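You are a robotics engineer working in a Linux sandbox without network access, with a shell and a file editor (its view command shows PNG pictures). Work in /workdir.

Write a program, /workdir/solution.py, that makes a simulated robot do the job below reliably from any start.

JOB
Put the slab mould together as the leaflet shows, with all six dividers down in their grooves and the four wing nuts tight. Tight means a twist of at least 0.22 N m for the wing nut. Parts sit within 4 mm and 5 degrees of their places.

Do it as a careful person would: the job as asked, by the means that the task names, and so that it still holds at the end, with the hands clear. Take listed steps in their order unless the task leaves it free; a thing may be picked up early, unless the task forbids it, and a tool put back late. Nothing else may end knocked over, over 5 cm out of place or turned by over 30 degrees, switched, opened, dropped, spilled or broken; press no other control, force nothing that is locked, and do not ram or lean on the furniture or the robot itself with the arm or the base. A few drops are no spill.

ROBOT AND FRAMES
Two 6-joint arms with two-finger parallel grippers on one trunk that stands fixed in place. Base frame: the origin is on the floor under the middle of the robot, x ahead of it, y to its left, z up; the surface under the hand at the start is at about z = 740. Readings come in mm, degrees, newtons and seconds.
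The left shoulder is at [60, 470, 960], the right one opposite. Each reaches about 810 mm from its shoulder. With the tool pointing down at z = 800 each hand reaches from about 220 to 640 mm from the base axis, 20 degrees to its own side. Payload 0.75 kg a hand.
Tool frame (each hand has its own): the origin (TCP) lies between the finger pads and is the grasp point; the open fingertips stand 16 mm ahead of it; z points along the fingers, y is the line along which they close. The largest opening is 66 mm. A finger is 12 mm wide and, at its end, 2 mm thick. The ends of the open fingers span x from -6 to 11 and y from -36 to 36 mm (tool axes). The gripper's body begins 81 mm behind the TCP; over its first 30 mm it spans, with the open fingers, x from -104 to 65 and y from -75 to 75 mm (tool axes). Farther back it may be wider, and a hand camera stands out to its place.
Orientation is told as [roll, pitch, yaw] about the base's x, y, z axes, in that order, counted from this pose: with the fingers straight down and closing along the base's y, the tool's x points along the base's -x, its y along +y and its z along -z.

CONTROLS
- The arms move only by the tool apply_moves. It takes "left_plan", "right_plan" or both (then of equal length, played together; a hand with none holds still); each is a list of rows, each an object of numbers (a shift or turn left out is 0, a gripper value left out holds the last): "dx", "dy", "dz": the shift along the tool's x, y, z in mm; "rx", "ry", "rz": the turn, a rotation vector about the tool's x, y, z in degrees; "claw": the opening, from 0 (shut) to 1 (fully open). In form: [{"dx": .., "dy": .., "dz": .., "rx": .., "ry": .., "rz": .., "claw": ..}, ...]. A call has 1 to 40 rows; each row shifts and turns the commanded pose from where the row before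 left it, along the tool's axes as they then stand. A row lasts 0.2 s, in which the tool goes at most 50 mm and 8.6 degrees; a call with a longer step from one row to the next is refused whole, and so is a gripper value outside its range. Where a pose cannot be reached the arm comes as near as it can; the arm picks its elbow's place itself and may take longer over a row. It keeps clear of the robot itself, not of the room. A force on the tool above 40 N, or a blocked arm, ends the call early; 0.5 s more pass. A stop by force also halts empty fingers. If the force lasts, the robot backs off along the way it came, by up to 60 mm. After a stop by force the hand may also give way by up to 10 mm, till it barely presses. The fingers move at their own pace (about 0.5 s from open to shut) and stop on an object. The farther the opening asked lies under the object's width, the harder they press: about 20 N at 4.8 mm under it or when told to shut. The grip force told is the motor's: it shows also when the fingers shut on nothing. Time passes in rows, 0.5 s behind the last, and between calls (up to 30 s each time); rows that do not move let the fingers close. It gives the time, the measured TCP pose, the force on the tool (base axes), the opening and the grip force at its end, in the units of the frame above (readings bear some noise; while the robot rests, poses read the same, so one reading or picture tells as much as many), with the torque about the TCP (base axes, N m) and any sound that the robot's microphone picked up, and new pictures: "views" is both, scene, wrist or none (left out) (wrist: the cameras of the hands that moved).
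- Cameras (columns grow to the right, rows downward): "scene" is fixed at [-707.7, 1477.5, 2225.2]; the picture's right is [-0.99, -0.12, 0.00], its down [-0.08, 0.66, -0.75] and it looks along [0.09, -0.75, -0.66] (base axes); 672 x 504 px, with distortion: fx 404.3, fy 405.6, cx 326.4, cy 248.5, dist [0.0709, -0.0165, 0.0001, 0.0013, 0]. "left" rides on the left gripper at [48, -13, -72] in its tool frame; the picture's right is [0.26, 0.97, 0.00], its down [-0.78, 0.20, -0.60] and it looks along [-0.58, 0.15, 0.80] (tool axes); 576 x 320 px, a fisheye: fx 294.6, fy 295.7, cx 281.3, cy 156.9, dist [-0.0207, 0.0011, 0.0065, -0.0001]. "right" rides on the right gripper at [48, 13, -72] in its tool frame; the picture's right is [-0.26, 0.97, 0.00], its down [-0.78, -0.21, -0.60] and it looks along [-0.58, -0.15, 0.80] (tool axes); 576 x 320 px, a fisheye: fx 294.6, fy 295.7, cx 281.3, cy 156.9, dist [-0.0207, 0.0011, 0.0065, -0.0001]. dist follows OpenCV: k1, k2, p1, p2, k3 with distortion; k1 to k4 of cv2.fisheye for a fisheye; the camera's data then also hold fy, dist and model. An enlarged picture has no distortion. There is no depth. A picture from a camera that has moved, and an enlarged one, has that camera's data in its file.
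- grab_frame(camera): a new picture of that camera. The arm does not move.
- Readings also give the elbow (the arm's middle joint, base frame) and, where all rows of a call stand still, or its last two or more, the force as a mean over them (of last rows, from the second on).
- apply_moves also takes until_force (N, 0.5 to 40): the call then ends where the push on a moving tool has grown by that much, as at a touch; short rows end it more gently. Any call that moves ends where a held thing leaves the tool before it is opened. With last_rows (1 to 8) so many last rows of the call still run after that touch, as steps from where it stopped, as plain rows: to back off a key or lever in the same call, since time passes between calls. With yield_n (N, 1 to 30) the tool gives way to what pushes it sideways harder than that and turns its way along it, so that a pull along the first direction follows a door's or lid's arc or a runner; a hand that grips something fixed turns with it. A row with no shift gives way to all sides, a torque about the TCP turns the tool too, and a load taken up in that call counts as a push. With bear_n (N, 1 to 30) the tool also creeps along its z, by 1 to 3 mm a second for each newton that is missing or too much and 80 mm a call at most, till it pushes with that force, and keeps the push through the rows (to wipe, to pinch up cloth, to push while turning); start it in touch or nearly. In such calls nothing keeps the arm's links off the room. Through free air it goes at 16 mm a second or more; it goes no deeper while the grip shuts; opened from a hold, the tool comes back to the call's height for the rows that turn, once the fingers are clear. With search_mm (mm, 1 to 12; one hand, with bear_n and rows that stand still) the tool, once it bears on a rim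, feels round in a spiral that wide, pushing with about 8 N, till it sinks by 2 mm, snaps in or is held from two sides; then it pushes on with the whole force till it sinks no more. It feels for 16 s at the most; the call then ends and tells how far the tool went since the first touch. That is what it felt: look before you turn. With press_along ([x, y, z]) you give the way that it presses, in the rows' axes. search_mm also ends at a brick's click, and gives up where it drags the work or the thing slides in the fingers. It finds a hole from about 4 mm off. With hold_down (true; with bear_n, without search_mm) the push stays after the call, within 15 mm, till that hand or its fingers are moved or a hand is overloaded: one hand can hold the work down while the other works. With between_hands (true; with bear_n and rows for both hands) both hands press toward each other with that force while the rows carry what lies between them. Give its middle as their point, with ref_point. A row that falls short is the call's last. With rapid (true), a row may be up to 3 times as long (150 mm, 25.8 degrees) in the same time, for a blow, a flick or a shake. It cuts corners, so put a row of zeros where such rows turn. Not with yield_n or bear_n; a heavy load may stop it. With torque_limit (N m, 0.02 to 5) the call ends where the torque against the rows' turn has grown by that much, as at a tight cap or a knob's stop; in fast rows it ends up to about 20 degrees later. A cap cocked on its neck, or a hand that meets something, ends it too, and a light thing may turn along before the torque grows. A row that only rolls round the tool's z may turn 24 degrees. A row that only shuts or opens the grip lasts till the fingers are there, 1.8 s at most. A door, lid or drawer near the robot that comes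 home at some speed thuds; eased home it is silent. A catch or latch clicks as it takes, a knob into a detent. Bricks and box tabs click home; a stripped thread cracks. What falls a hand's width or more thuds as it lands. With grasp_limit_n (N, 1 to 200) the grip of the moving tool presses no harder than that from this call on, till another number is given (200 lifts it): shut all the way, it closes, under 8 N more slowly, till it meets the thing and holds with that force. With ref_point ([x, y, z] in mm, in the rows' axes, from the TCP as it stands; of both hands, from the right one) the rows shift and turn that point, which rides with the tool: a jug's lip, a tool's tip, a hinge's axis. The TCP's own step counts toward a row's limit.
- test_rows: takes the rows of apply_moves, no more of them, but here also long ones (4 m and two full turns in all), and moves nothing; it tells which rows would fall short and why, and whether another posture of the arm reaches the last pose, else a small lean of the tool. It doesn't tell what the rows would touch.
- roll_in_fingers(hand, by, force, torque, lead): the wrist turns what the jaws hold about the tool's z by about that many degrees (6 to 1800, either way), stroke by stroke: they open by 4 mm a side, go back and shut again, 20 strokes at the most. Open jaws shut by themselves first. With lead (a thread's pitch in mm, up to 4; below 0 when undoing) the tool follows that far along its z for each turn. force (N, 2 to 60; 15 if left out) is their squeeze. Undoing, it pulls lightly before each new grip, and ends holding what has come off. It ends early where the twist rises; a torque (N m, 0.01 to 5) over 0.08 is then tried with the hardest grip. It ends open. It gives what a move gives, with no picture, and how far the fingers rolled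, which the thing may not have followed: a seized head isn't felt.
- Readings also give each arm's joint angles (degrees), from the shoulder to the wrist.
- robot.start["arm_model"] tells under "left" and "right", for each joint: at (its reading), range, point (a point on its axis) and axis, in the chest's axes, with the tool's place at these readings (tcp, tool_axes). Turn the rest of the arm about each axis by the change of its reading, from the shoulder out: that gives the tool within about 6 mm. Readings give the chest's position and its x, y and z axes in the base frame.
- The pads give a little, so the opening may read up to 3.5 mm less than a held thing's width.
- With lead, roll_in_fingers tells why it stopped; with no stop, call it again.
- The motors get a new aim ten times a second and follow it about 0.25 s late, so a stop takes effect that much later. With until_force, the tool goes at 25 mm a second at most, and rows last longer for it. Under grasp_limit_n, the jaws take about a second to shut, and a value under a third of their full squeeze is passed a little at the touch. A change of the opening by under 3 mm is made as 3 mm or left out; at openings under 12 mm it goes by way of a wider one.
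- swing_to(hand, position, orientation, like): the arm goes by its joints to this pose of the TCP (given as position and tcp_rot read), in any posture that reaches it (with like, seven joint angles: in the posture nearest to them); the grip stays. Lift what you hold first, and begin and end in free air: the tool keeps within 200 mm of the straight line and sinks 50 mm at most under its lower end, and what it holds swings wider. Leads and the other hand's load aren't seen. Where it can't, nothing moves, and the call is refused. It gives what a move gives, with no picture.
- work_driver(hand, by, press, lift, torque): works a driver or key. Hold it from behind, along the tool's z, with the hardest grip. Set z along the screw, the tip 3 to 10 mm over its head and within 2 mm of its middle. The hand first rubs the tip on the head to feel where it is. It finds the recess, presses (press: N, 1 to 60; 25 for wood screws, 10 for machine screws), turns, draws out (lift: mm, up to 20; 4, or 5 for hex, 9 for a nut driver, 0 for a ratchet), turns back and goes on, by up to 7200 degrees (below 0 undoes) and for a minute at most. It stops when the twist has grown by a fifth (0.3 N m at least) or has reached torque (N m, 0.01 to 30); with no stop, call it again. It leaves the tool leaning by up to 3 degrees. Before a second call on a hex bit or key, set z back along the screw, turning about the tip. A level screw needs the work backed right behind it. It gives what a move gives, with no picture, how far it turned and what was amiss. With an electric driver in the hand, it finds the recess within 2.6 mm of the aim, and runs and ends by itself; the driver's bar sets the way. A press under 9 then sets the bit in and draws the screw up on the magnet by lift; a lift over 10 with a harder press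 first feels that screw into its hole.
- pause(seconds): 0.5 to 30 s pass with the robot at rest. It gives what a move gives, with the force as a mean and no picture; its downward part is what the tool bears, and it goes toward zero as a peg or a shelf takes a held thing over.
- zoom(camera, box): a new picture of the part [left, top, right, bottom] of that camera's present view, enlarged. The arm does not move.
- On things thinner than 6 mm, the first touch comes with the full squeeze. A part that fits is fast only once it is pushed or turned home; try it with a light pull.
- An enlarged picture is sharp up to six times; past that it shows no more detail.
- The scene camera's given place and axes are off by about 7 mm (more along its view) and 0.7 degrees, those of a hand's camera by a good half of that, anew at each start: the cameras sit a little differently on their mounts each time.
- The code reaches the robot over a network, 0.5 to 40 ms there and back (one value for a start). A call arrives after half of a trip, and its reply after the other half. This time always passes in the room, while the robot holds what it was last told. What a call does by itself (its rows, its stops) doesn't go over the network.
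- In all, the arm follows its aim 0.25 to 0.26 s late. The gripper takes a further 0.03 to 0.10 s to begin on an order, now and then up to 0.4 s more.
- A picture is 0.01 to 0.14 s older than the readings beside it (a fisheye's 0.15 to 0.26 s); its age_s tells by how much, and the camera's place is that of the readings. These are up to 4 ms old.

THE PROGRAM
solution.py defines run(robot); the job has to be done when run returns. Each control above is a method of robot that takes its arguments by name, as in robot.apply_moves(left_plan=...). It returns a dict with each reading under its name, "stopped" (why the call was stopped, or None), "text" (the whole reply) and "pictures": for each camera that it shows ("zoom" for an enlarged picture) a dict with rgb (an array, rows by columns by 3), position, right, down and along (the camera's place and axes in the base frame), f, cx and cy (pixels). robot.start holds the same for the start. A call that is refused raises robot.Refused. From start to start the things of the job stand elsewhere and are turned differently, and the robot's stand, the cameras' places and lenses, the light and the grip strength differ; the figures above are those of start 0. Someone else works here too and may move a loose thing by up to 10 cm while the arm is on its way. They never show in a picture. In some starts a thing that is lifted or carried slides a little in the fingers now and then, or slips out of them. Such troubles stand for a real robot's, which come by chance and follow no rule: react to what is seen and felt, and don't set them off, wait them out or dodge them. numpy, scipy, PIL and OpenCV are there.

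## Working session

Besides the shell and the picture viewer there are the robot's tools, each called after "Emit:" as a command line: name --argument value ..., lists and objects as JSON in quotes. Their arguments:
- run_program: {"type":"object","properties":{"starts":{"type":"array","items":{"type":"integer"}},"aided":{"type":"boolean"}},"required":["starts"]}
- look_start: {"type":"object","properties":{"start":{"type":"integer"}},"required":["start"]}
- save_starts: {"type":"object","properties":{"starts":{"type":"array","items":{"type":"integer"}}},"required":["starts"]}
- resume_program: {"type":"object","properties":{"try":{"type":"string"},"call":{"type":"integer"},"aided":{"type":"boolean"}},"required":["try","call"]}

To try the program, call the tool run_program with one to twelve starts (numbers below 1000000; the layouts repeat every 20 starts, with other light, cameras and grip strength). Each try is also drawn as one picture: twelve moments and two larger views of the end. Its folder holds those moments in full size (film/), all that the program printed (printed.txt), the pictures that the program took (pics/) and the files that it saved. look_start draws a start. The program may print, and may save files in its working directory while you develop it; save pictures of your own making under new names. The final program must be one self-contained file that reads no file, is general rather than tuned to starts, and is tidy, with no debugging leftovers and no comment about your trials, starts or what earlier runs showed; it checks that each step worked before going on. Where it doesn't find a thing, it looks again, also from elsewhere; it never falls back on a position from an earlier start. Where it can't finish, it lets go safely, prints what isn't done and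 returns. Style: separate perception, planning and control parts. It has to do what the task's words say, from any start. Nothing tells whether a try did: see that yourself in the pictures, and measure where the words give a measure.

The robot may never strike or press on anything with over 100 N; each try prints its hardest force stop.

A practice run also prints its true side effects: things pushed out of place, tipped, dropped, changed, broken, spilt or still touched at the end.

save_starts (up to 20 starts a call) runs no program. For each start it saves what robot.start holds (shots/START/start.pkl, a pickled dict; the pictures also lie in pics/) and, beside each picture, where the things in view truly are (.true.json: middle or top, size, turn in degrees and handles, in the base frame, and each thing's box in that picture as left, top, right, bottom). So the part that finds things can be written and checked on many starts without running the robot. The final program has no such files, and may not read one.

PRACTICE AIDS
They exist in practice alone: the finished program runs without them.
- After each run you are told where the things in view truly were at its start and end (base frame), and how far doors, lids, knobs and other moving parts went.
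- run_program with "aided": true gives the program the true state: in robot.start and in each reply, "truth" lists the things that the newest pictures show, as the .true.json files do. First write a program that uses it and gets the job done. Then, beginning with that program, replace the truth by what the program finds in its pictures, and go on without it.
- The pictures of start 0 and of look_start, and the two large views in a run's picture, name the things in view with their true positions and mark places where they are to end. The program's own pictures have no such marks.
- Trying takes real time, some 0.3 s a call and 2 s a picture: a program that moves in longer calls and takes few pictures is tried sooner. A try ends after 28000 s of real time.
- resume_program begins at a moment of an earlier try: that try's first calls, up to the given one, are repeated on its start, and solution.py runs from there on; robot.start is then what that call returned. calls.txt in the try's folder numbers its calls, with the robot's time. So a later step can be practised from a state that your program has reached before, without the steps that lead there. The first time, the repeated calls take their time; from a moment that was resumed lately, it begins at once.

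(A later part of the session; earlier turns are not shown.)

```bash
cd /workdir; cat src/z_job.py
```

```text
# ----------------------------------------------------------------------------
# The job
# ----------------------------------------------------------------------------

SEARCH_SPOTS = [(470, 430), (460, -200), (480, 130), (450, -30), (470, 290), (450, -400), (470, 600), (600, 130)]
HOLDERS = ("wall holder", "divider holder")
ATTEMPTS = 6
NUTS = [f"nut #{k}" for k in range(len(STUDS))]
NUT_SEATS = {f"wing nut {k + 1}": STUDS[index] for k, index in enumerate((0, 3, 1, 2))}


class Job:
    def __init__(self, robot):
        self.belief = Belief(robot.start)
        self.hands = Hands(robot, self.belief)
        self.filled, self.fastened, self.done = {}, {}, []
        self.vain_searches = 0

    def search(self, kind):
        """Find the base or a holder: where it was last, else all over the table."""
        belief, hands = self.belief, self.hands
        spots = SEARCH_SPOTS
        if kind in belief.bodies:
            spots = [belief.pose(kind)[:2, 3]] + sorted(spots, key=lambda spot: norm(belief.pose(kind)[:2, 3] - spot))
            belief.forget(kind)
        others = [belief.pose(name)[:2, 3] for name in SLOTS if name in belief.visible()]
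        for spot in spots:
            if any(norm(other - spot) < 120 for other in others):
                continue
            for _ in range(3):
                point = np.array([*spot, TABLE_Z])
                fit = find_board(belief, hands.view_of(hands.nearer(point), point, 470), kind)
                if fit is None:
                    break
                found = fit.belief.pose(kind)[:2, 3]
                if norm(found - spot) < 75:
                    fit.commit()
                    belief.adopt(fit.belief)
                    return
                spot = found
        raise Trouble(f"the {kind} can't be found")

    def survey(self):
        """Find the things and the table's edge, and learn the arms' errors by looking from many postures.

        Till the base has tied the two arms together, each heeds only its own holder: a divider is easily
        taken for its neighbour.
        """
        belief, hands, fronts = self.belief, self.hands, []
        hands.park(*HANDS)
        for kind in HOLDERS:
            if kind not in belief.visible():
                self.search(kind)
        for hand in HANDS:
            holder = min(HOLDERS, key=lambda name: norm(belief.pose(name)[:3, 3] - belief.arms[hand].shoulder))
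            point = belief.pose(holder)[:3, 3] - (50, 0, 0)
            for how in ((380,), (290, -75, (16, 8, 0, -8)), (290, 75, (-12, -4, 4, 12))):
                hands.see(hands.view_of(hand, point, *how), only=holder)
            hands.park(hand)
        if "base" not in belief.visible():
            self.search("base")
        base = belief.pose("base")[:3, 3]
        for hand, only in ((hands.nearer(base), "base"), (OTHER[hands.nearer(base)], "base"), *zip(HANDS, [None] * 2)):
            point = base - (60, 0, 0) if only else (300, 0.43 * belief.arms[hand].shoulder[1], TABLE_Z)
            view = hands.view_of(hand, point, 400)
            hands.see(view, only=only)
            fronts.append(table_front(belief, view))
            hands.park(hand)
        belief.front = np.median(fronts)
        belief.back = apply(belief.pose("base"), MESHES["base"].tris.reshape(-1, 3))[:, 0].max() + 15

    def place_base(self):
        """Bring the base to where the hands reach all four studs from straight above."""
        for stage in range(6):
            path = plan_haul(self.belief, 6 + 3 * stage)
            if path is None:
                return
            path, grips = plan_stage(self.belief, path)
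            if path is None:
                raise Trouble("no two studs of the base are within reach")
            haul(self.hands, path, grips)

    def search_plate(self, name):
        """Find a wall or a divider that has fallen or been moved."""
        belief, hands, kind, clues = self.belief, self.hands, self.belief.bodies[name].kind, []
        last = np.r_[middle_of(belief, name)[:2], TABLE_Z + 20]
        for offset in ((0, 0, 0), (-100, 0, 0), (0, 130, 0), (0, -130, 0)):
            for how in ((-65, SLANT), (65, SLANT), (0, STEEP)):
                view = hands.view_of(hands.nearer(last + offset), last + offset, 390, *how)
                hands.see(view)
                clues.append(Clues(belief, view, kind))
            fit = find_plate(belief, view, name, clues, standing_places(belief, kind))
            if fit is not None:
                fit.commit()
                belief.adopt(fit.belief)
                if inspect_plate(hands, name):
                    return
                belief.forget(name)
        raise Trouble(f"the {name} can't be found")

    def spare_plates(self, kind):
        """The parts of a kind that are not in a seat yet; lost ones are searched for first."""
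        names = [name for name, body in self.belief.bodies.items()
                 if body.kind == kind and name not in self.filled.values()]
        for name in names:
            if not self.belief.bodies[name].known:
                self.search_plate(name)
        return names

    def fetch_plate(self, names, seat):
        """Take one of these parts for a seat; one that has fallen goes first."""
        fallen = [name for name in names if self.belief.bodies[name].parent not in HOLDERS]
        plan = fallen and plan_fetch(self.belief, fallen, seat) or plan_fetch(self.belief, names, seat)
        if plan is None:
            raise Trouble(f"no hand can take the {names[0]}")
        take_plate(self.hands, *plan)

    def hand_over(self, name, seat):
        belief, kind = self.belief, self.belief.bodies[name].kind
        hold = (0, belief.carrier(name), inv(belief.bodies[name].local))
        *_, grip, meeting = plan_pass(belief, kind, [hold], seating_holds(belief, Room(belief), kind, seat))
        if grip is None:
            raise Trouble(f"the {name} can't be handed over")
        pass_plate(self.hands, name, grip, meeting)

    def fill(self, seat):
        """Put a wall or a divider into its seat."""
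        belief = self.belief

        def place():
            return seat_pose(belief, seat, self.filled)

        for _ in range(7):
            names = self.spare_plates(SEATS[seat][0])
            name = next((name for name in names if belief.carrier(name) or is_seated(belief, name, place())), None)
            if name is None:
                self.fetch_plate(names, place())
            elif belief.carrier(name) is None:
                belief.attach(name, "base")
                self.filled[seat] = name
                return
            else:
                turn = seating_turn(belief, name, place())
                seating = Seating(self.hands, name, lambda: place() @ turn)
                if turn is not None and seating.insert():
                    seating.release()
                    self.filled[seat] = name
                    return
                self.hand_over(name, place())
        raise Trouble("no grip serves to seat the part")

    def loose_nuts(self):
        return [name for name in nuts_of(self.belief) if name not in self.fastened.values()]

    def search_nuts(self, wanted, places=None):
        """Look over the wall holder, then further and further around it, till so many loose nuts are known."""
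        belief, hands = self.belief, self.hands
        holder = belief.pose("wall holder")
        around = np.array([(x, y, TABLE_Z) for x in (300, 480) for y in range(-400, 701, 180)])
        lost = [middle_of(belief, name) for name in NUTS if name in belief.bodies and not belief.bodies[name].known]
        points = [*(np.r_[point[:2], TABLE_Z] for point in lost),
                  *apply(holder, [(-100, -45, 0), (40, -90, 0), (20, 90, 0)]),
                  *sorted(around, key=lambda point: norm(point - holder[:3, 3]))]
        for point, swerve in itertools.product(points[:places if self.vain_searches < 2 else 3], (0, 60)):
            if len(self.loose_nuts()) >= wanted:
                return
            hand = hands.nearer(point)
            view = hands.view_of(hand, point, 320, swerve)
            hands.see(view)
            for spot in nut_candidates(belief, view, point)[:6]:
                names = [name for name in NUTS if name not in belief.visible()]
                if names and not behind_known_nut(belief, view, spot):
                    spot_nut(hands, hand, names[0], spot)
        self.vain_searches += places is None and len(self.loose_nuts()) < wanted

    def fallen_nuts(self):
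        return [name for name in self.loose_nuts() if tilt_of(self.belief.pose(name)) > 45]

    def hub_holds(self, name):
        """The ways (cost, hand, grip) in which the hands can take a nut by its hub."""
        holds = [(cost, hand, grip) for hand in HANDS if name not in self.fallen_nuts()
                 for cost, grip in [best_nut_grip(self.belief, name, hand, "hub", hub_grips())]]
        return [hold for hold in holds if hold[0] < np.inf]

    def right_nut(self, name):
        """Stand a nut up in a free spot, or lay it there so that this can be done next. False if it can't be had."""
        belief, hands = self.belief, self.hands
        inspect_nut(hands, name)
        if self.hub_holds(name):
            return True
        cost, hold, grip, hand = cheapest((*plan_righting(belief, name, hand), hand) for hand in HANDS)
        if cost == np.inf:
            return False
        spots = free_spots(belief, hand, name)
        place = plan_release(belief, hand, name, hold, grip, spots)[1]
        take_nut(hands, hand, name, hold, grip)
        _, place = cheapest([plan_release(belief, hand, name, hold, inv(belief.bodies[name].local), spots),
                             (1e6, place @ grip @ belief.bodies[name].local)])
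        set_nut_down(hands, hand, name, lambda: place)
        return True

    def gather_nuts(self):
        """Find the nuts, and take those that have rolled off the holder out of the base's way."""
        self.search_nuts(len(NUTS), 3)
        for name in self.fallen_nuts():
            _, y, z = apply(inv(self.belief.pose("wall holder")), middle_of(self.belief, name))
            if z < HOLDER_FLOOR + 6 and y < -0.3 * WALL_HOLDER[1]:
                self.right_nut(name)

    def stand_nuts_up(self):
        self.search_nuts(len(NUTS))
        for _ in range(4):
            for name in self.fallen_nuts():
                self.right_nut(name)

    def fetch_nut(self, hand):
        """Get a nut into a hand by its hub, righting it and passing it on as needed."""
        belief, hands = self.belief, self.hands
        for _ in range(8):
            self.search_nuts(1)
            holds = [(cost + 40 * (taker != hand), taker, name, grip)
                     for name in self.loose_nuts() for cost, taker, grip in self.hub_holds(name)]
            if not holds:
                if not any(self.right_nut(name) for name in self.loose_nuts()):
                    raise Trouble("no further nut can be found and reached")
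                continue
            _, taker, name, grip = cheapest(holds)
            take_nut(hands, taker, name, "hub", grip)
            if taker == hand:
                return
            stage = plan_staging(belief, name)
            if stage is None:
                raise Trouble("no place to pass a nut on")
            heading = bearing(belief.arms[taker].shoulder, stage[:3, 3])
            local = inv(belief.pose("base")) @ stage @ rot_z(180 * (abs(wrap(yaw_of(stage) - heading)) > 90))
            set_nut_down(hands, taker, name, lambda: belief.pose("base") @ local)
        raise Trouble("no nut could be made ready")

    def fasten(self, stud):
        """Screw a nut down on a stud."""
        hands, hand = self.hands, screwing_hand(self.belief, stud)
        if stud not in self.fastened:
            self.fetch_nut(hand)
            name = hands.load_of(hand)
            Screwing(hands, hand, name, stud).start()
            self.fastened[stud] = name
        Screwing(hands, hand, self.fastened[stud], stud).run_down()

    def lay_nuts_aside(self):
        """Put down a nut that a hand is left with."""
        belief = self.belief
        for hand in HANDS:
            name = self.hands.load_of(hand)
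            if name in NUTS:
                spot, grip = free_spots(belief, hand, name)[0][1], inv(belief.bodies[name].local)
                T = tool_pose((0, 0, 0), bearing(belief.arms[hand].shoulder, spot)) @ inv(grip)
                T = shift(*spot - (*T[:2, 3], apply(T, NUT_POINTS)[:, 2].min())) @ T
                set_nut_down(self.hands, hand, name, lambda: T)

    def recover(self, trouble):
        """After a step that failed: get the hands out, and find what has been moved."""
        for hand in HANDS:
            self.hands.retreat(hand)
        if isinstance(trouble, Moved) and trouble.name in SLOTS:
            before = self.belief.pose(trouble.name)
            self.search(trouble.name)
            if np.abs(to_vector(inv(before) @ self.belief.pose(trouble.name))[[0, 1, 5]] / (12, 12, 4)).max() < 1:
                self.belief.false_alarms.append(trouble.name)
        self.lay_nuts_aside()

    def review(self):
        """Look at the mould from two sides at once, and strike off what is not in its place."""
        belief, hands = self.belief, self.hands
        hands.park(*HANDS)
        middle = apply(belief.pose("base"), (0, 0, MOULD_TOP))
        for hand in HANDS:
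            nudge_mould(belief, 3.0)
            hands.attend(hand, middle)
        for name in self.filled.values():
            belief.loosen(name, (0.5, 0.5, 1.2, 0.5, 0.5, 0.2), PLATE_MIDDLE)
        hands.see(*(hands.close_up(hand, middle, 190) for hand in HANDS))
        for seat, name in self.filled.items():
            if seat in self.done and not is_seated(belief, name, belief.pose("base") @ SEATS[seat][1], 4.0):
                self.done.remove(seat)

    def let_go(self):
        """Put down what the hands still hold, and take them away."""
        self.recover(None)
        for name in filter(None, map(self.hands.load_of, HANDS)):
            place = plan_rest(self.belief, name)
            if place is not None:
                leave_plate(self.hands, name, place)
        self.hands.park(*HANDS)

    def steps(self):
        """The steps (label, method, arguments) in the leaflet's order."""
        return ([("survey", self.survey, ()), ("gathering the nuts", self.gather_nuts, ()),
                 ("placing the base", self.place_base, ())]
                + [(seat, self.fill, (seat,)) for seat in SEATS] + [("standing the nuts up", self.stand_nuts_up, ())]
                + [(label, self.fasten, (stud,)) for label, stud in NUT_SEATS.items()] + [("review", self.review, ())])

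    def attempt(self, label, step, arguments=()):
        """Do a step, recovering from troubles and trying again. True if it is done."""
        trouble = None
        for _ in range(ATTEMPTS):
            try:
                if trouble is not None:
                    self.recover(trouble)
                step(*arguments)
                return True
            except Exception as new:
                trouble = new
                print(f"{label}: {trouble}")
        return False

    def work(self):
        for label, step, arguments in self.steps():
            if label in self.done:
                continue
            if self.attempt(label, step, arguments):
                self.done.append(label)
            elif label == "survey" or label in SEATS or not self.attempt("letting go", self.let_go):
                break
        self.attempt("letting go", self.let_go)
        missing = [label for label in (*SEATS, *NUT_SEATS) if label not in self.done]
        print("Not done: " + ", ".join(missing) if missing else "The mould is together and its nuts are tight.")


def run(robot):
    Job(robot).work()
```

```bash
cd /workdir; cat src/l_nuts.py src/r_nuts.py
```

```text
# ----------------------------------------------------------------------------
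# Planning: grips on nuts and places to set them down
# ----------------------------------------------------------------------------

# The ways to hold a nut: the opening before, the least and the largest gap after, the point between the pads.
NUT_HOLDS = {
    "hub": (38.0, 13.5, 18.0, np.array([0.0, 0.0, 6.0])),
    "tips": (54.0, 35.5, 41.0, np.array([0.0, 0.0, 16.0])),
    "wing": (38.0, 16.5, 25.0, np.array([15.0, 0.0, 13.5])),
}
HUB_GRIP_Z = 17.5
TOPPLING_TILT, RIGHTING_LEAN, SHIFTING_COST = 24, 34, 60


def nut_access(belief, room, hand, T, hold):
    return floor_access(belief, room, hand, T, NUT_HOLDS[hold][0])


def hub_grip(heading):
    """The tool's pose in the nut's frame, with the fingers on the hub beside the wings."""
    return tool_pose((0, 0, HUB_GRIP_Z), heading) @ shift(x=-1)


def hub_grips():
    """Grips (strain, pose in the nut's frame) on an upright nut."""
    for heading, skew, rise in itertools.product((0, 180), (0, -12, 12), (0, 2, 4)):
        yield 0.5 * abs(skew) + 3 * rise, shift(z=rise) @ hub_grip(heading + skew)


def pinch(T, point, across, lean, depth):
    """A grip on a point of a nut at T that closes along a line in the world, and leans about it from the steepest."""
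    ahead = unit(across[2] * across - UP)
    tool = shift(*apply(T, point))
    tool[:3, :3] = np.c_[np.cross(across, ahead), across, ahead]
    return inv(T) @ tool @ rot_y(lean) @ shift(-PAD[0], 0, -depth)


def tip_grips(T, leans, shares=(1, 0.5, 0), depths=range(3, 14)):
    """Grips across the wing tips of a nut; on a fallen one they lean towards its top."""
    tips = NUT_HOLDS["tips"][3] + np.outer((-1, 1), (WING_SPAN / 2, 0, 0))
    for side, lean, share, depth in itertools.product((-1, 1), leans, shares, depths):
        across = unit(side * T[:3, 0] * (1, 1, share))
        topward = np.copysign(1, np.cross(T[:3, 2], across)[2])
        grip = pinch(T, NUT_HOLDS["tips"][3], across, lean * topward, depth)
        shallow = max(apply(inv(grip), tips)[:, 2].max() - 10, 0)
        if shallow < 4.5:
            yield shallow ** 2 + 0.3 * angle_between(across, side * T[:3, 0]), grip


def wing_grips(T):
    """Grips on the lower and the upper edge of one wing of a fallen nut."""
    for wing, side, lean, depth in itertools.product((-1, 1), (-1, 1), range(-24, 25, 8), range(7, 14, 2)):
        yield (0.2 * abs(lean) + 0.4 * (depth - 7) ** 2,
               pinch(T, NUT_HOLDS["wing"][3] * (wing, 1, 1), side * T[:3, 2], lean, depth))


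def free_spots(belief, hand, name):
    """Spots (cost, point) on a holder's floor that have room for a nut, the best first."""
    room, shoulder = Room(belief, [name]), belief.arms[hand].shoulder
    holder = "wall holder" if hand == "left" else "divider holder"
    grid = (np.linspace(26 - half, half - 26, int(half / 5)) for half in MESHES[holder].high[:2])
    rated, spots = [], []
    for x, y in itertools.product(*grid):
        spot, width = apply(belief.pose(holder), (x, y, HOLDER_FLOOR)), 0
        while width < 54 and room.clearance(np.c_[circle(*spot[:2], width, 14), np.full(14, spot[2] + 9)]) > 6:
            width += 9
        if width > 18:
            rated.append((0.5 * (54 - width) + 0.04 * abs(norm((spot - shoulder)[:2]) - 370), spot))
    for cost, spot in sorted(rated, key=lambda option: option[0]):
        if all(norm(spot - other) > 24 for _, other in spots):
            spots.append((cost, spot))
    return spots[:12]


def plan_release(belief, hand, name, hold, grip, spots):
    """The cost of letting go of a fallen nut, and the nut's pose for it.

    It is so nearly upright that it falls on its foot; failing that, it lies the way that suits the next grip.
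    """
    room, best, options = Room(belief, [name]), (np.inf, None), []
    fingers = hand_points(NUT_HOLDS[hold][2])
    points = np.r_[NUT_POINTS, apply(grip, fingers[fingers[:, 2] > -20])]
    for lean in range(-44, 45, 4):
        turned = tool_pose((0, 0, 0), 0, lean) @ inv(grip)
        tilt, roll = tilt_of(turned), abs(np.arcsin(turned[2, 0])) / RAD
        turned = shift(*-apply(turned, NUT_MIDDLE / 2)[:2], -apply(turned, points)[:, 2].min()) @ turned
        if tilt <= TOPPLING_TILT:
            options.append((0.3 * tilt + 0.02 * tilt ** 2, turned))
        elif abs(tilt - 90) < 15 and roll < 26:
            options.append((SHIFTING_COST + 0.5 * roll + 0.5 * abs(tilt - 90), turned))
    for strain, turned in sorted(options, key=lambda option: option[0]):
        for (cost, spot), heading in itertools.product(spots, range(0, 360, 20)):
            T, cost = planar(*spot, heading) @ turned, cost + strain
            if cost < best[0] - 2:
                cost += nut_access(belief, room, hand, T @ grip, hold)
            if cost < best[0] - 2 and strain >= SHIFTING_COST:
                cost += min(20, *(nut_access(belief, room, hand, shift(z=1) @ T @ next_grip, "tips")
                                  for _, next_grip in tip_grips(T, [RIGHTING_LEAN], [1], [12])))
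            if cost < best[0] - 2:
                best = (cost, T)
    return best


def best_nut_grip(belief, name, hand, hold, grips):
    """The cheapest (cost, grip) of these grips on a nut."""
    room, T = Room(belief, [name]), belief.pose(name)
    if belief.arms[hand].stretch(tool_pose(T[:3, 3], 0)) > STRETCH_LIMIT + 100:
        return np.inf, None
    return cheapest((strain + nut_access(belief, room, hand, T @ grip, hold), grip) for strain, grip in grips)


def plan_righting(belief, name, hand):
    """The best way (cost, hold, grip) to take a nut so that it can be stood up in a free spot, or else shifted."""
    T, spots, best = belief.pose(name), free_spots(belief, hand, name), (np.inf, None, None)
    ways = [("tips", tip_grips(T, range(-24, 25, 8)))]
    if tilt_of(T) > 45:
        ways = [*(("tips", tip_grips(T, leans)) for leans in ((44, 40), (36, 32), (28, 24))),
                ("wing", wing_grips(T)), ("tips", tip_grips(T, range(-16, 17, 8)))]
    for hold, grips in ways:
        cost, grip = best_nut_grip(belief, name, hand, hold, grips)
        if cost + SHIFTING_COST * (hold == "wing") < best[0]:
            best = cheapest([best, (cost + plan_release(belief, hand, name, hold, grip, spots)[0], hold, grip)])
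    return best


def plan_staging(belief, name):
    """A pose on top of a side wall at which one hand can leave a nut for the other."""
    base, room = belief.pose("base"), Room(belief, [name])

    def cost(T):
        return sum(min(nut_access(belief, room, hand, T @ hub_grip(heading), "hub")
                       + 0.01 * belief.arms[hand].stretch(T @ hub_grip(heading)) for heading in (0, 180))
                   for hand in HANDS)

    places = [base @ shift(u, side * (STUD_V + 1), MOULD_TOP) for u in range(-92, 93, 23) for side in (-1, 1)]
    best = min(places, key=cost)
    return best if cost(best) < np.inf else None


def screwing_hand(belief, stud):
    """The hand that stands better over a stud."""
    point = apply(belief.pose("base"), (*stud, STUD_TOP + HUB_GRIP_Z))

    def comfort(hand):
        T = tool_pose(point, bearing(belief.arms[hand].shoulder, point))
        return min(ease(belief, hand, T), 30 if hand == "left" else 25)

    return max(HANDS, key=comfort)
# ----------------------------------------------------------------------------
# Control: taking, righting and screwing down nuts
# ----------------------------------------------------------------------------

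STUD_RISE = STUD_TOP - MOULD_TOP
TWIST_SEATED, TWIST_TIGHT = 0.16, 0.48
SWING_OPENING, LOWEST_GRIP = 62.0, 21.5


def spot_nut(hands, hand, name, spot):
    """Search for a nut around a point, and enter it in the belief. True if there is one."""
    belief = hands.belief
    if name in belief.bodies:
        belief.forget(name)
    fit = find_nut(belief, hands.close_up(hand, spot, 45), spot, name)
    if fit is not None:
        fit.commit()
        belief.adopt(fit.belief)
    return fit is not None


def sight_nut(hands, hand, name, spread, least=0.5):
    """Measure a nut that may have moved a little. True if it shows."""
    belief = hands.belief
    belief.loosen(name, spread, NUT_MIDDLE)
    fit = Fit(belief, [hands.close_up(hand, middle_of(belief, name), 38)])
    if showing(fit, [name])[1] > least:
        fit.commit()
        return True
    return False


def inspect_nut(hands, name):
    """Look closely at a fallen nut from two sides, as one view leaves its height and roll in doubt."""
    belief = hands.belief
    hand = hands.nearer(middle_of(belief, name))
    for swerve, spread in ((-55, (2.5, 2.5, 2.5, 5, 5, 8)), (55, np.full(6, 0.2))):
        point = middle_of(belief, name)
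        hands.see(hands.view_of(hand, point, 215, swerve, SLANT))
        if not sight_nut(hands, hand, name, spread) and not spot_nut(hands, hand, name, point):
            raise Moved(name)


def take_nut(hands, hand, name, hold, grip):
    belief = hands.belief
    opening, least, most, middle = NUT_HOLDS[hold]
    spread = np.array((0.8, 0.8, 0.1, 0, 0, 2) if hold == "hub" else (0.6, 0.6, 0.6, 1.5, 1.5, 3))
    hands.travel({hand: raised(belief.pose(name) @ grip, 45)}, {hand: opening})
    hands.look(hand)
    if not sight_nut(hands, hand, name, spread):
        spot_nut(hands, hand, name, middle_of(belief, name))
        raise Moved(name)
    belief.failed_grips.append(belief.pose(name) @ grip)
    hands.approach(hand, belief.pose(name) @ grip, 1.0)
    sight_nut(hands, hand, name, spread / 2, 0.4)
    hands.settle(hand, belief.pose(name) @ grip, 1.0, upright=0.9)
    if not least < hands.grip(hand, 0) < most:
        belief.forget(name)
        if belief.gap[hand] > 1.5:
            hands.go(hand, shift(z=1) @ belief.pose(hand), claw=opening, rest=4)
        raise Trouble(f"the {hand} hand did not get hold of the {name}")
    belief.failed_grips.pop()
    local = inv(belief.pose(hand)) @ belief.pose(name)
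    local = shift(y=-apply(local, middle)[1]) @ local
    belief.put(name, "nut", hand, local @ rot_z(180 * (local[0, 0] > 0)), np.zeros(6))
    hands.withdraw(hand, 30, speed=10)
    check_held_nut(hands, hand, name, (0.7, 0.3, 0.4, 1.5, 1.5, 3) if hold == "hub" else (1.2, 1.2, 1.5, 4, 4, 5))


def check_held_nut(hands, hand, name, spread):
    if not (sight_nut(hands, hand, name, spread) or sight_nut(hands, hand, name, (2, 2, 2, 10, 10, 10))):
        raise Trouble(f"the {name} has slipped in the {hand} hand")


def set_nut_down(hands, hand, name, place):
    """Put a held nut down in the pose that place() gives, and see how it has come to rest."""
    belief = hands.belief

    def target(rise):
        return shift(z=rise) @ place() @ inv(belief.bodies[name].local)

    hands.travel({hand: target(30)})
    hands.look(hand)
    check_held_nut(hands, hand, name, (0.5, 0.5, 0.4, 2, 2, 2))
    hands.go(hand, target(4), speed=12)
    hands.settle(hand, target(3), 1.0)
    hands.go(hand, target(-1.2), speed=4, touching=True)
    spot = middle_of(belief, name)
    belief.forget(name)
    hands.grip(hand, max(belief.gap[hand] + 14, 36))
    hands.withdraw(hand, 45, speed=10)
    if not spot_nut(hands, hand, name, spot):
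        raise Trouble(f"the {name} did not stay where it was put")


def roll_rows(angle, step):
    count = int(abs(angle) / step) + 1
    return [{"rz": float(angle / count)}] * count


class Screwing:
    """Sets a nut on a stud and runs it down. Turns are headings counted from straight ahead of the shoulder."""

    FIRST_TURN, LAST_TURN = 155.0, -85.0
    AIMS = np.r_[np.zeros((2, 2)), circle(0, 0, 1.4, 6)[[2, 5, 3, 0, 4, 1]]]

    def __init__(self, hands, hand, name, stud):
        self.hands, self.belief, self.hand, self.name, self.stud = hands, hands.belief, hand, name, stud
        self.ahead = bearing(self.belief.arms[hand].shoulder, self.foot())

    def foot(self):
        """Where the stud comes out of the wall."""
        return apply(self.belief.pose("base"), (*self.stud, MOULD_TOP))

    def turn(self):
        return wrap(yaw_of(self.belief.pose(self.hand) @ TOOL_DOWN) - self.ahead)

    def offset(self):
        """Where the nut is, counted from its place on the wall."""
        return self.belief.pose(self.name)[:3, 3] - self.foot()

    def at(self, height, turn, aside=(0, 0)):
        """The hand's pose with the nut that it holds this high over the wall."""
        local = self.belief.bodies[self.name].local
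        return planar(*self.foot() + (*aside, height), self.ahead + turn + yaw_of(TOOL_DOWN @ local)) @ inv(local)

    def check(self, slip):
        nudge_mould(self.belief)
        self.hands.look(self.hand)
        check_held_nut(self.hands, self.hand, self.name, np.multiply(slip, (1, 0.2, 0.7, 1, 3, 3)))

    def feel(self, aim, width):
        """Rub the nut lightly on the stud's end, steering it to an aim by the readings, till it sinks."""
        aside, height = aim, STUD_RISE + 2.5
        for _ in range(6):
            poses = []
            for k in range(12):
                height = max(height - 0.5, STUD_RISE - 5)
                shiver = width * (k < 11) * np.array([np.sin(k * np.pi / 2), np.sin(k * np.pi / 2.7)])
                poses.append(self.at(height, self.FIRST_TURN, aside + shiver))
            self.hands.shiver(self.hand, poses)
            if self.offset()[2] < STUD_RISE - 2.5:
                self.hands.go(self.hand, self.at(STUD_RISE - 8, self.FIRST_TURN), speed=2, touching=True)
                return
            if self.offset()[2] < STUD_RISE + 3:
                aside = np.clip(aside + 0.8 * (aim - self.offset()[:2]), -5, 5)

    def start(self):
        """Put the held nut on the stud and give it its first turn under a light push."""
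        hands, hand = self.hands, self.hand
        hands.travel({hand: self.at(STUD_RISE + 20, self.FIRST_TURN)})
        self.check(0.6)
        for attempt, aim in enumerate(self.AIMS):
            hands.go(hand, self.at(STUD_RISE + 5, self.FIRST_TURN, aim), speed=8)
            self.check(0.2)
            hands.settle(hand, self.at(STUD_RISE + 3, self.FIRST_TURN, aim), 0.7, upright=1.2)
            self.feel(aim, min(1.0 + 0.4 * attempt, 2.0))
            self.check(0.8)
            if self.offset()[2] < STUD_RISE - 3 and norm(self.offset()[:2]) < 5:
                break
            hands.withdraw(hand, STUD_RISE + 8 - self.offset()[2], speed=6)
        else:
            raise Trouble(f"the {self.name} does not go onto its stud")
        height = self.offset()[2]
        turns = np.linspace(self.FIRST_TURN, self.LAST_TURN, 4)[1:]
        hands.go(hand, *(self.at(height - 2.5, turn) for turn in turns), touching=True)
        self.rest_on_stud(height - 0.5, 1.0)
        hands.go(hand, self.belief.pose(hand), touching=True, rest=0)

    def rest_on_stud(self, height, doubt):
        """Enter the nut as sitting on the stud, its wings across the fingers."""
        local = planar(*self.stud, MOULD_TOP + height, self.ahead + self.turn() - yaw_of(self.belief.pose("base")))
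        self.belief.put(self.name, "nut", "base", local, (0.15, 0.15, doubt, 0.3, 0.3, 7))

    def sight(self):
        """Measure the mould, and how the nut stands on its stud."""
        hands, belief, fits = self.hands, self.belief, []
        nudge_mould(belief, 5.0)
        hands.look(self.hand)
        nudge_mould(belief)
        belief.loosen(self.name, (0, 0, 0.5, 0, 0, 9))
        view = hands.close_up(self.hand, middle_of(belief, self.name), 38)
        for turn in (0, 20, -20, 45, -45, 70, -70, 90):
            twin = belief.copy()
            twin.bodies[self.name].local = twin.bodies[self.name].local @ rot_z(turn)
            fits.append(Fit(twin, [view]))
            if showing(fits[-1], [self.name])[1] > 0.65:
                break
        fit = max(fits, key=lambda fit: showing(fit, [self.name])[1])
        if showing(fit, [self.name])[1] < 0.4:
            raise Trouble(f"the {self.name} does not show on its stud")
        fit.commit()
        belief.adopt(fit.belief)

    def poised(self, turn):
        """The hand's pose for a grip on the hub, with the fingertips well clear of the wall."""
        rise = max(self.offset()[2] + HUB_GRIP_Z, LOWEST_GRIP)
        return tool_pose(self.foot() + rise * UP, self.ahead + turn)

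    def wing_turn(self):
        """The turn, far back, at which the fingers stand beside the wings."""
        return wrap(yaw_of(self.belief.pose(self.name)) - self.ahead - 50, 180) + 50

    def regrip(self, looking):
        """Open, line up over the stud, go back and shut on the hub again. True if it is held."""
        hands, hand = self.hands, self.hand
        hands.grip(hand, SWING_OPENING, 2)
        hands.rebase(hand)
        if looking or norm(hands.miss(hand, self.poised(self.turn()))[:2]) > 2.5:
            self.sight()
        hands.settle(hand, self.poised(self.turn()), 1.3, upright=1.3)
        hands.roll(hand, roll_rows(self.turn() - self.wing_turn(), 23) + [{"rz": 0.0}, {"claw": 0.0}])
        return -3.5 < self.belief.gap[hand] - 2 * HUB_RADIUS < 1.0

    def twist(self):
        return self.hands.reply[self.hand + "_wrist_torque"][2]

    def stroke(self):
        """Turn forward as far as the wrist goes. True if the nut resists."""
        angle = self.turn() - self.LAST_TURN
        free = self.hands.roll(self.hand, roll_rows(angle, 19), torque_limit=TWIST_SEATED)
        self.rest_on_stud(max(self.offset()[2] - angle / 360, 0), 0.6)
        return not free or self.twist() > 2 * TWIST_SEATED

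    def tighten(self):
        """Turn on in small steps. True once the twist is surely enough."""
        twists = [0.0]
        while len(twists) < 13 and min(twists[-2:]) < TWIST_TIGHT:
            self.hands.roll(self.hand, [{"rz": 4.0}] + [{"rz": 0.0}] * 3)
            twists.append(self.twist())
        self.rest_on_stud(self.offset()[2], 1.0)
        return min(twists[-2:]) >= TWIST_TIGHT and self.belief.gap[self.hand] > HUB_HEIGHT

    def run_down(self):
        """Turn the nut that sits on the stud till it is tight on the wall."""
        hands, hand, misses = self.hands, self.hand, 0
        if norm(hands.miss(hand, self.poised(0))[:3]) > 15:
            hands.travel({hand: shift(z=45) @ self.poised(0)}, {hand: SWING_OPENING})
            self.sight()
            hands.approach(hand, self.poised(0))
        for count in range(36):
            if not self.regrip(count % 4 == 0 or misses > 0):
                misses += 1
                if misses > 3:
                    raise Trouble(f"the {hand} hand does not get hold of the {self.name}")
                continue
            misses = 0
            if self.stroke() and self.tighten():
                break
        else:
            raise Trouble(f"the {self.name} does not get tight")
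        hands.grip(hand, SWING_OPENING, 2)
        hands.withdraw(hand, 30)
        self.sight()
        if self.offset()[2] > 2.5:
            raise Trouble(f"the {self.name} is tight above the wall")
```

```bash
cd /workdir; cat src/m_drive.py src/n_hands.py
```

```text
# ----------------------------------------------------------------------------
# Control: moving the hands in the believed world
# ----------------------------------------------------------------------------

PLAY = np.array([0.26, 0.55, 0.36, 0.06, 0.04, 0.24])
ROW_KEYS = ("dx", "dy", "dz", "rx", "ry", "rz")


class Trouble(Exception):
    """A step that did not work."""


class Moved(Trouble):
    """A thing that is not where it was believed to be."""

    def __init__(self, name):
        super().__init__(f"the {name} is not where it was")
        self.name = name


class Dropped(Trouble):
    """A part that has left the fingers."""

    def __init__(self, name):
        super().__init__(f"the {name} has slipped out of the hand")
        self.name = name


class Driver:
    """Keeps each arm's aim ahead of its goal by the droop and friction that the readings show."""

    def __init__(self, robot, belief):
        self.robot, self.belief, self.reply = robot, belief, robot.start
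        self.goal = {hand: belief.joints[hand].copy() for hand in HANDS}
        self.lead = {hand: np.zeros(6) for hand in HANDS}
        self.drag = {hand: np.zeros(6) for hand in HANDS}
        self.aim = {hand: read_pose(robot.start, hand) for hand in HANDS}
        self.adrift = set(HANDS)

    def note(self, reply):
        self.reply = reply
        self.belief.follow(reply)
        return reply

    def anchor(self, hand):
        """Give the arm the aim that is kept here as an absolute one, so that the two agree."""
        aim = self.aim[hand]
        turn = Rotation.from_matrix((aim @ TOOL_DOWN)[:3, :3]).as_euler("xyz", degrees=True)
        self.adrift.discard(hand)
        try:
            self.note(self.robot.swing_to(hand=hand, position=aim[:3, 3].tolist(), orientation=turn.tolist(),
                                          like=list(self.reply[hand + "_joint angles"])))
        except self.robot.Refused:
            return
        self.rebase(hand)

    def rebase(self, hand):
        """Take the place where the arm has come to rest as its goal."""
        self.lead[hand] = self.lead[hand] + self.goal[hand] - self.belief.joints[hand]
        self.goal[hand] = self.belief.joints[hand].copy()

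    def intended(self, hand):
        """Where the hand would be if nothing held it back."""
        return self.belief.arms[hand].forward(self.belief.true_joints(hand, self.goal[hand]))

    def line(self, hand, *poses):
        """Readings along straight lines from the intended pose through these poses."""
        path, start = [self.goal[hand]], self.intended(hand)
        for end in poses:
            step = to_vector(inv(start) @ end)
            count = int(max(norm(step[:3]) / 12, norm(step[3:]) / 4)) + 1
            for k in range(1, count + 1):
                q = self.belief.readings_for(hand, blend(start, end, k / count))
                if q is None:
                    raise Trouble(f"the {hand} hand can't reach far enough")
                q[5] = path[-1][5] + wrap(q[5] - path[-1][5])
                path.append(q)
            start = end

    def timing(self, paths, speed, turn):
        """The readings wanted in each row, easing in and out."""
        spans = {}
        for hand, path in paths.items():
            poses = [self.belief.arms[hand].forward(q) for q in path]
            steps = np.array([to_vector(inv(A) @ B) for A, B in zip(poses, poses[1:])])
            spans[hand] = np.r_[0, np.cumsum(np.maximum(norm(steps[:, :3]) / speed, norm(steps[:, 3:]) / turn) + 1e-9)]
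        longest = max(span[-1] for span in spans.values())
        count = int(np.ceil(longest + min(longest, 1.4)))
        pace = np.minimum(np.minimum(np.arange(1, count + 1) * 0.6, np.arange(count, 0, -1) * 0.45), 1)
        share = np.cumsum(pace) / pace.sum()
        return {hand: np.array([np.interp(share * spans[hand][-1], spans[hand], joint) for joint in path.T]).T
                for hand, path in paths.items()}

    def move(self, paths, speed=36.0, turn=7.0, **how):
        return self.play(self.timing(paths, speed, turn), **how)

    def play(self, goals, claws=None, rest=2, touching=False, push=None, **options):
        """Send one row for each goal. push: hand -> force that it is to exert through these rows."""
        claws = claws or {}
        count = max([len(rows) for rows in goals.values()] + [0]) + rest
        plans, rapid = {}, False
        for hand in {*goals, *claws}:
            arm, rows = self.belief.arms[hand], []
            for q in goals.get(hand, []):
                drag = np.clip(self.drag[hand] + (q - self.goal[hand]) / 0.04, -1, 1)
                self.lead[hand] = self.lead[hand] + PLAY * (drag - self.drag[hand])
                self.goal[hand], self.drag[hand] = q, drag
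                T = arm.forward(q + self.lead[hand] + arm.yielding(q, (push or {}).get(hand)))
                step = to_vector(inv(self.aim[hand]) @ T)
                rapid |= norm(step[:3]) > 49.5 or norm(step[3:]) > 8.5
                rows.append(dict(zip(ROW_KEYS, map(float, step))))
                self.aim[hand] = T
            rows += [{"dx": 0.0} for _ in range(count - len(rows))]
            if hand in claws:
                rows[0]["claw"] = float(np.clip(claws[hand] / MAX_GAP, 0, 1))
            plans[hand + "_plan"] = rows
        if rapid:
            options["rapid"] = True
        for first in range(0, count, 40):
            if not self.send({key: rows[first:first + 40] for key, rows in plans.items()}, options):
                for hand in {*goals, *claws}:
                    self.lose_aim(hand)
                return False
        if not touching:
            for hand in goals:
                self.rebase(hand)
        return True

    def send(self, plans, options):
        """True if the rows ran to their end."""
        try:
            reply = self.note(self.robot.apply_moves(**plans, **options))
        except self.robot.Refused:
            return False
        return not reply["stopped"] and "out of reach" not in reply["text"]

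    def roll(self, hand, rows, **options):
        """Send rows that only work the grip or roll the tool about its axis. True if they ran to their end."""
        if not self.send({hand + "_plan": rows}, options):
            self.lose_aim(hand)
            return False
        angle = sum(row.get("rz", 0) for row in rows)
        self.aim[hand] = self.aim[hand] @ rot_z(angle)
        self.goal[hand] = self.goal[hand] + self.belief.arms[hand].mirror * angle * np.eye(6)[5]
        self.rebase(hand)
        return True

    def lose_aim(self, hand):
        """After a stop the arm goes on from about where it stands."""
        self.aim[hand], self.goal[hand] = read_pose(self.reply, hand), self.belief.joints[hand].copy()
        self.adrift.add(hand)

    def go(self, hand, *poses, claw=None, **how):
        return self.move({hand: self.line(hand, *poses)}, claws=None if claw is None else {hand: claw}, **how)

    def shiver(self, hand, poses):
        """Go through these poses, one in each row, in touch with something."""
        rows = [self.belief.readings_for(hand, T) for T in poses]
        if any(q is None for q in rows):
            raise Trouble(f"the {hand} hand can't reach far enough")
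        self.play({hand: unwound([self.goal[hand], *rows])[1:]}, touching=True)

    def lag(self, hand):
        """How far the hand is held back from its intended place."""
        return (self.belief.pose(hand) - self.intended(hand))[:3, 3]

    def grip(self, hand, opening, rest=4):
        self.play({}, {hand: opening}, rest)
        return self.belief.gap[hand]
# ----------------------------------------------------------------------------
# Control: looking, travelling and settling
# ----------------------------------------------------------------------------

BEARING_FORCE = 8.0


class Hands(Driver):
    """The driver with eyes."""

    def __init__(self, robot, belief):
        super().__init__(robot, belief)
        self.lens = {hand: View(robot.start["pictures"][hand], hand) for hand in HANDS}
        for hand, view in self.lens.items():
            Fit(belief, [view], [hand + " finger+", hand + " finger-"]).commit()
            self.anchor(hand)

    def play(self, *rows, **how):
        """Move, and make sure that the hands still hold their parts."""
        done = super().play(*rows, **how)
        for hand in HANDS:
            name = self.load_of(hand)
            if name and self.belief.gap[hand] < 0.35 * THICKNESS.get(self.belief.bodies[name].kind, HUB_HEIGHT):
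                self.belief.forget(name)
                raise Dropped(name)
        return done

    def view(self, hand):
        return View(self.robot.grab_frame(camera=hand)["pictures"][hand], hand)

    def close_up(self, hand, point, radius):
        """An enlarged view of what lies within a radius of a point."""
        lens = self.lens[hand]
        local = apply(inv(self.belief.pose(lens.camera)), point)
        half = np.clip(radius * lens.focal[0] / norm(local), 48, lens.size[1] / 2 - 1)
        centre = np.clip(lens.project(local), half, lens.size - 1 - half)
        box = [float(x) for x in (*(centre - half), *(centre + half))]
        return View(self.robot.zoom(camera=hand, box=box)["pictures"]["zoom"], hand)

    def see(self, *views, only=None):
        """Update the belief from views, unless they show that the base or a holder has been moved."""
        boards = [name for name in SLOTS if name in self.belief.visible() and only in (None, name)]
        sought = only and [name for root in (only, *HANDS) for name in family(self.belief, root)]
        fit = Fit(self.belief, views, sought)
        if any(amiss(fit, board) for board in boards):
            for board in boards:
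                self.belief.loosen(board, (6, 6, 0, 0, 0, 2))
            fit = Fit(self.belief, views, sought)
        for board in boards:
            if amiss(fit, board):
                raise Moved(board)
        fit.commit()
        return fit

    def look(self, hand):
        return self.see(self.view(hand))

    def load_of(self, hand):
        """The name of the part that a hand holds, or None."""
        return next((name for name in self.belief.children(hand) if self.belief.bodies[name].kind in LOOSE), None)

    def load_points(self, hand, pitch):
        """Points on what a hand holds, in the tool's frame."""
        body = self.belief.bodies.get(self.load_of(hand))
        return np.zeros((0, 3)) if body is None else apply(body.local, body_points(body.mesh, pitch))

    def crosses(self, hand, path):
        """Whether a path comes too near the other arm."""
        other, load = OTHER[hand], self.load_points(hand, 50)
        there = arm_balls(self.belief, other, self.goal[other], self.load_points(other, 50))
        gaps = [balls_apart(arm_balls(self.belief, hand, q, load), there) for q in path]
        return min(gaps) < min(10, gaps[0] - 10)

    def travel(self, targets, claws=None, wary=True):
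        """Take hands over everything on the table to new poses. A nut stays low: it would bounce far if it fell."""
        gentle = any(self.load_of(hand) for hand in targets)
        floor = Room(self.belief).tops.max() + (24 if gentle else 16)
        paths = {}
        for hand, T in targets.items():
            if ease(self.belief, hand, T) < -5:
                raise Trouble(f"a place is out of the {hand} hand's reach")
            points = np.r_[hand_points(self.belief.gap[hand]), self.load_points(hand, 16)]
            way = (self.belief, hand, self.goal[hand], T, points)
            path = low_route(*way) if self.load_of(hand) in nuts_of(self.belief) else None
            paths[hand] = route(*way, floor) if path is None else path
            if wary and len(targets) == 1 and self.crosses(hand, paths[hand]):
                self.park(OTHER[hand])
        if not self.move(paths, speed=28.0 if gentle else 36.0, claws=claws):
            raise Trouble("an arm was stopped on its way")
        for hand in self.adrift & set(targets):
            if self.belief.pose(hand)[2, 3] > floor + 60:
                self.anchor(hand)

    def park(self, *hands):
        targets = {hand: tool_pose((290, self.belief.arms[hand].shoulder[1], 980), 0) for hand in hands}
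        targets = {hand: T for hand, T in targets.items() if norm((T - self.belief.pose(hand))[:3, 3]) > 30}
        if targets:
            self.travel(targets, {hand: MAX_GAP for hand in targets if not self.load_of(hand)}, wary=False)

    def nearer(self, point):
        return min(HANDS, key=lambda hand: norm(self.belief.arms[hand].shoulder - point))

    def view_of(self, hand, point, distance, swerve=0, leans=STEEP):
        """Go to look at a point from a distance, heading this far off the line from the shoulder."""
        ahead = bearing(self.belief.arms[hand].shoulder, point)
        T = viewpoint(self.belief, hand, point, itertools.product(
            ahead + swerve * np.array((1, 0.6, 0.3, 0)), (leans, STEEP, FLAT), (distance, min(distance, 270))))
        self.travel({hand: T}, None if self.load_of(hand) else {hand: MAX_GAP})
        return self.view(hand)

    def attend(self, hand, point):
        """Bring the idle hand to where it watches the other one's work at a point."""
        inward = -np.sign(self.belief.arms[hand].shoulder[1])
        T = viewpoint(self.belief, hand, point, [(inward * heading, leans, distance)
                                                 for leans in ((16, 22, 10, 28, 34), FLAT)
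                                                 for heading in (68, 60, 76) for distance in (430, 490)])
        if norm((T - self.belief.pose(hand))[:3, 3]) > 55 or self.belief.gap[hand] < MAX_GAP - 5:
            self.travel({hand: T}, {hand: MAX_GAP})
            self.look(hand)

    def miss(self, hand, T):
        """The shift and turn, in world axes, that would take the hand to a pose."""
        now = self.belief.pose(hand)
        return np.r_[(T - now)[:3, 3], now[:3, :3] @ to_vector(inv(now) @ T)[3:]]

    def bears(self, hand):
        """Whether a hand at rest presses on something under it."""
        return self.reply[hand + "_ft_force"][2] > BEARING_FORCE

    def settle(self, hand, T, within=1.0, tries=4, upright=1.5):
        """Nudge the hand till it reads as being at a pose. upright: the slack in height.

        Where it meets something, it stays just above that. Gives how much too high it stays.
        """
        stayed = 0.0
        for attempt in range(tries + 1):
            miss = self.miss(hand, shift(z=stayed) @ T)
            there = norm(miss[:2]) < within and abs(miss[2]) < upright and norm(miss[3:]) < 0.6 * within
            if self.bears(hand):
                stayed += max(-miss[2], 0) + 0.8
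            elif there or attempt == tries:
                break
            self.go(hand, shift(z=stayed) @ T, rest=1)
        return stayed

    def approach(self, hand, T, within=1.2, rise=26.0):
        """Come down to a pose among other things, lining up this high above it first."""
        above = raised(T, rise)
        self.go(hand, above, rest=1)
        self.settle(hand, above, 2.0, upright=5)
        if self.go(hand, T, speed=14, touching=True, rest=1) and self.lag(hand)[2] < 13:
            self.rebase(hand)
            if self.settle(hand, T, within) < 4.5 and self.miss(hand, T)[2] > -4.5:
                return
        self.go(hand, above, speed=14)
        raise Trouble(f"the {hand} hand met something on its way down")

    def retreat(self, hand):
        """Lift a hand, with the part that it holds, out from among the things.

        An empty one opens first, and backs away from a part in the other hand.
        """
        if not self.load_of(hand) and 1.5 < self.belief.gap[hand] < 22:
            self.grip(hand, self.belief.gap[hand] + 14)
        beside = apply(inv(self.belief.pose(hand)) @ self.belief.pose(OTHER[hand]), self.load_points(OTHER[hand], 16))
        if not self.load_of(hand) and (norm(beside) < 45).any():
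            self.go(hand, self.belief.pose(hand) @ shift(z=-HOVER), speed=15)
        points = np.r_[hand_points(self.belief.gap[hand]), self.load_points(hand, 16)]
        rise = Room(self.belief).tops.max() + 16 - apply(self.belief.pose(hand), points)[:, 2].min()
        if rise > 0:
            self.withdraw(hand, rise, speed=10)

    def above(self, hand, rise):
        """The pose straight up from where a hand is, as far as its reach allows."""
        return pulled_in(self.belief.arms[hand], shift(z=rise) @ self.belief.pose(hand))

    def withdraw(self, hand, rise, speed=15.0):
        self.go(hand, self.above(hand, rise), speed=speed)
```

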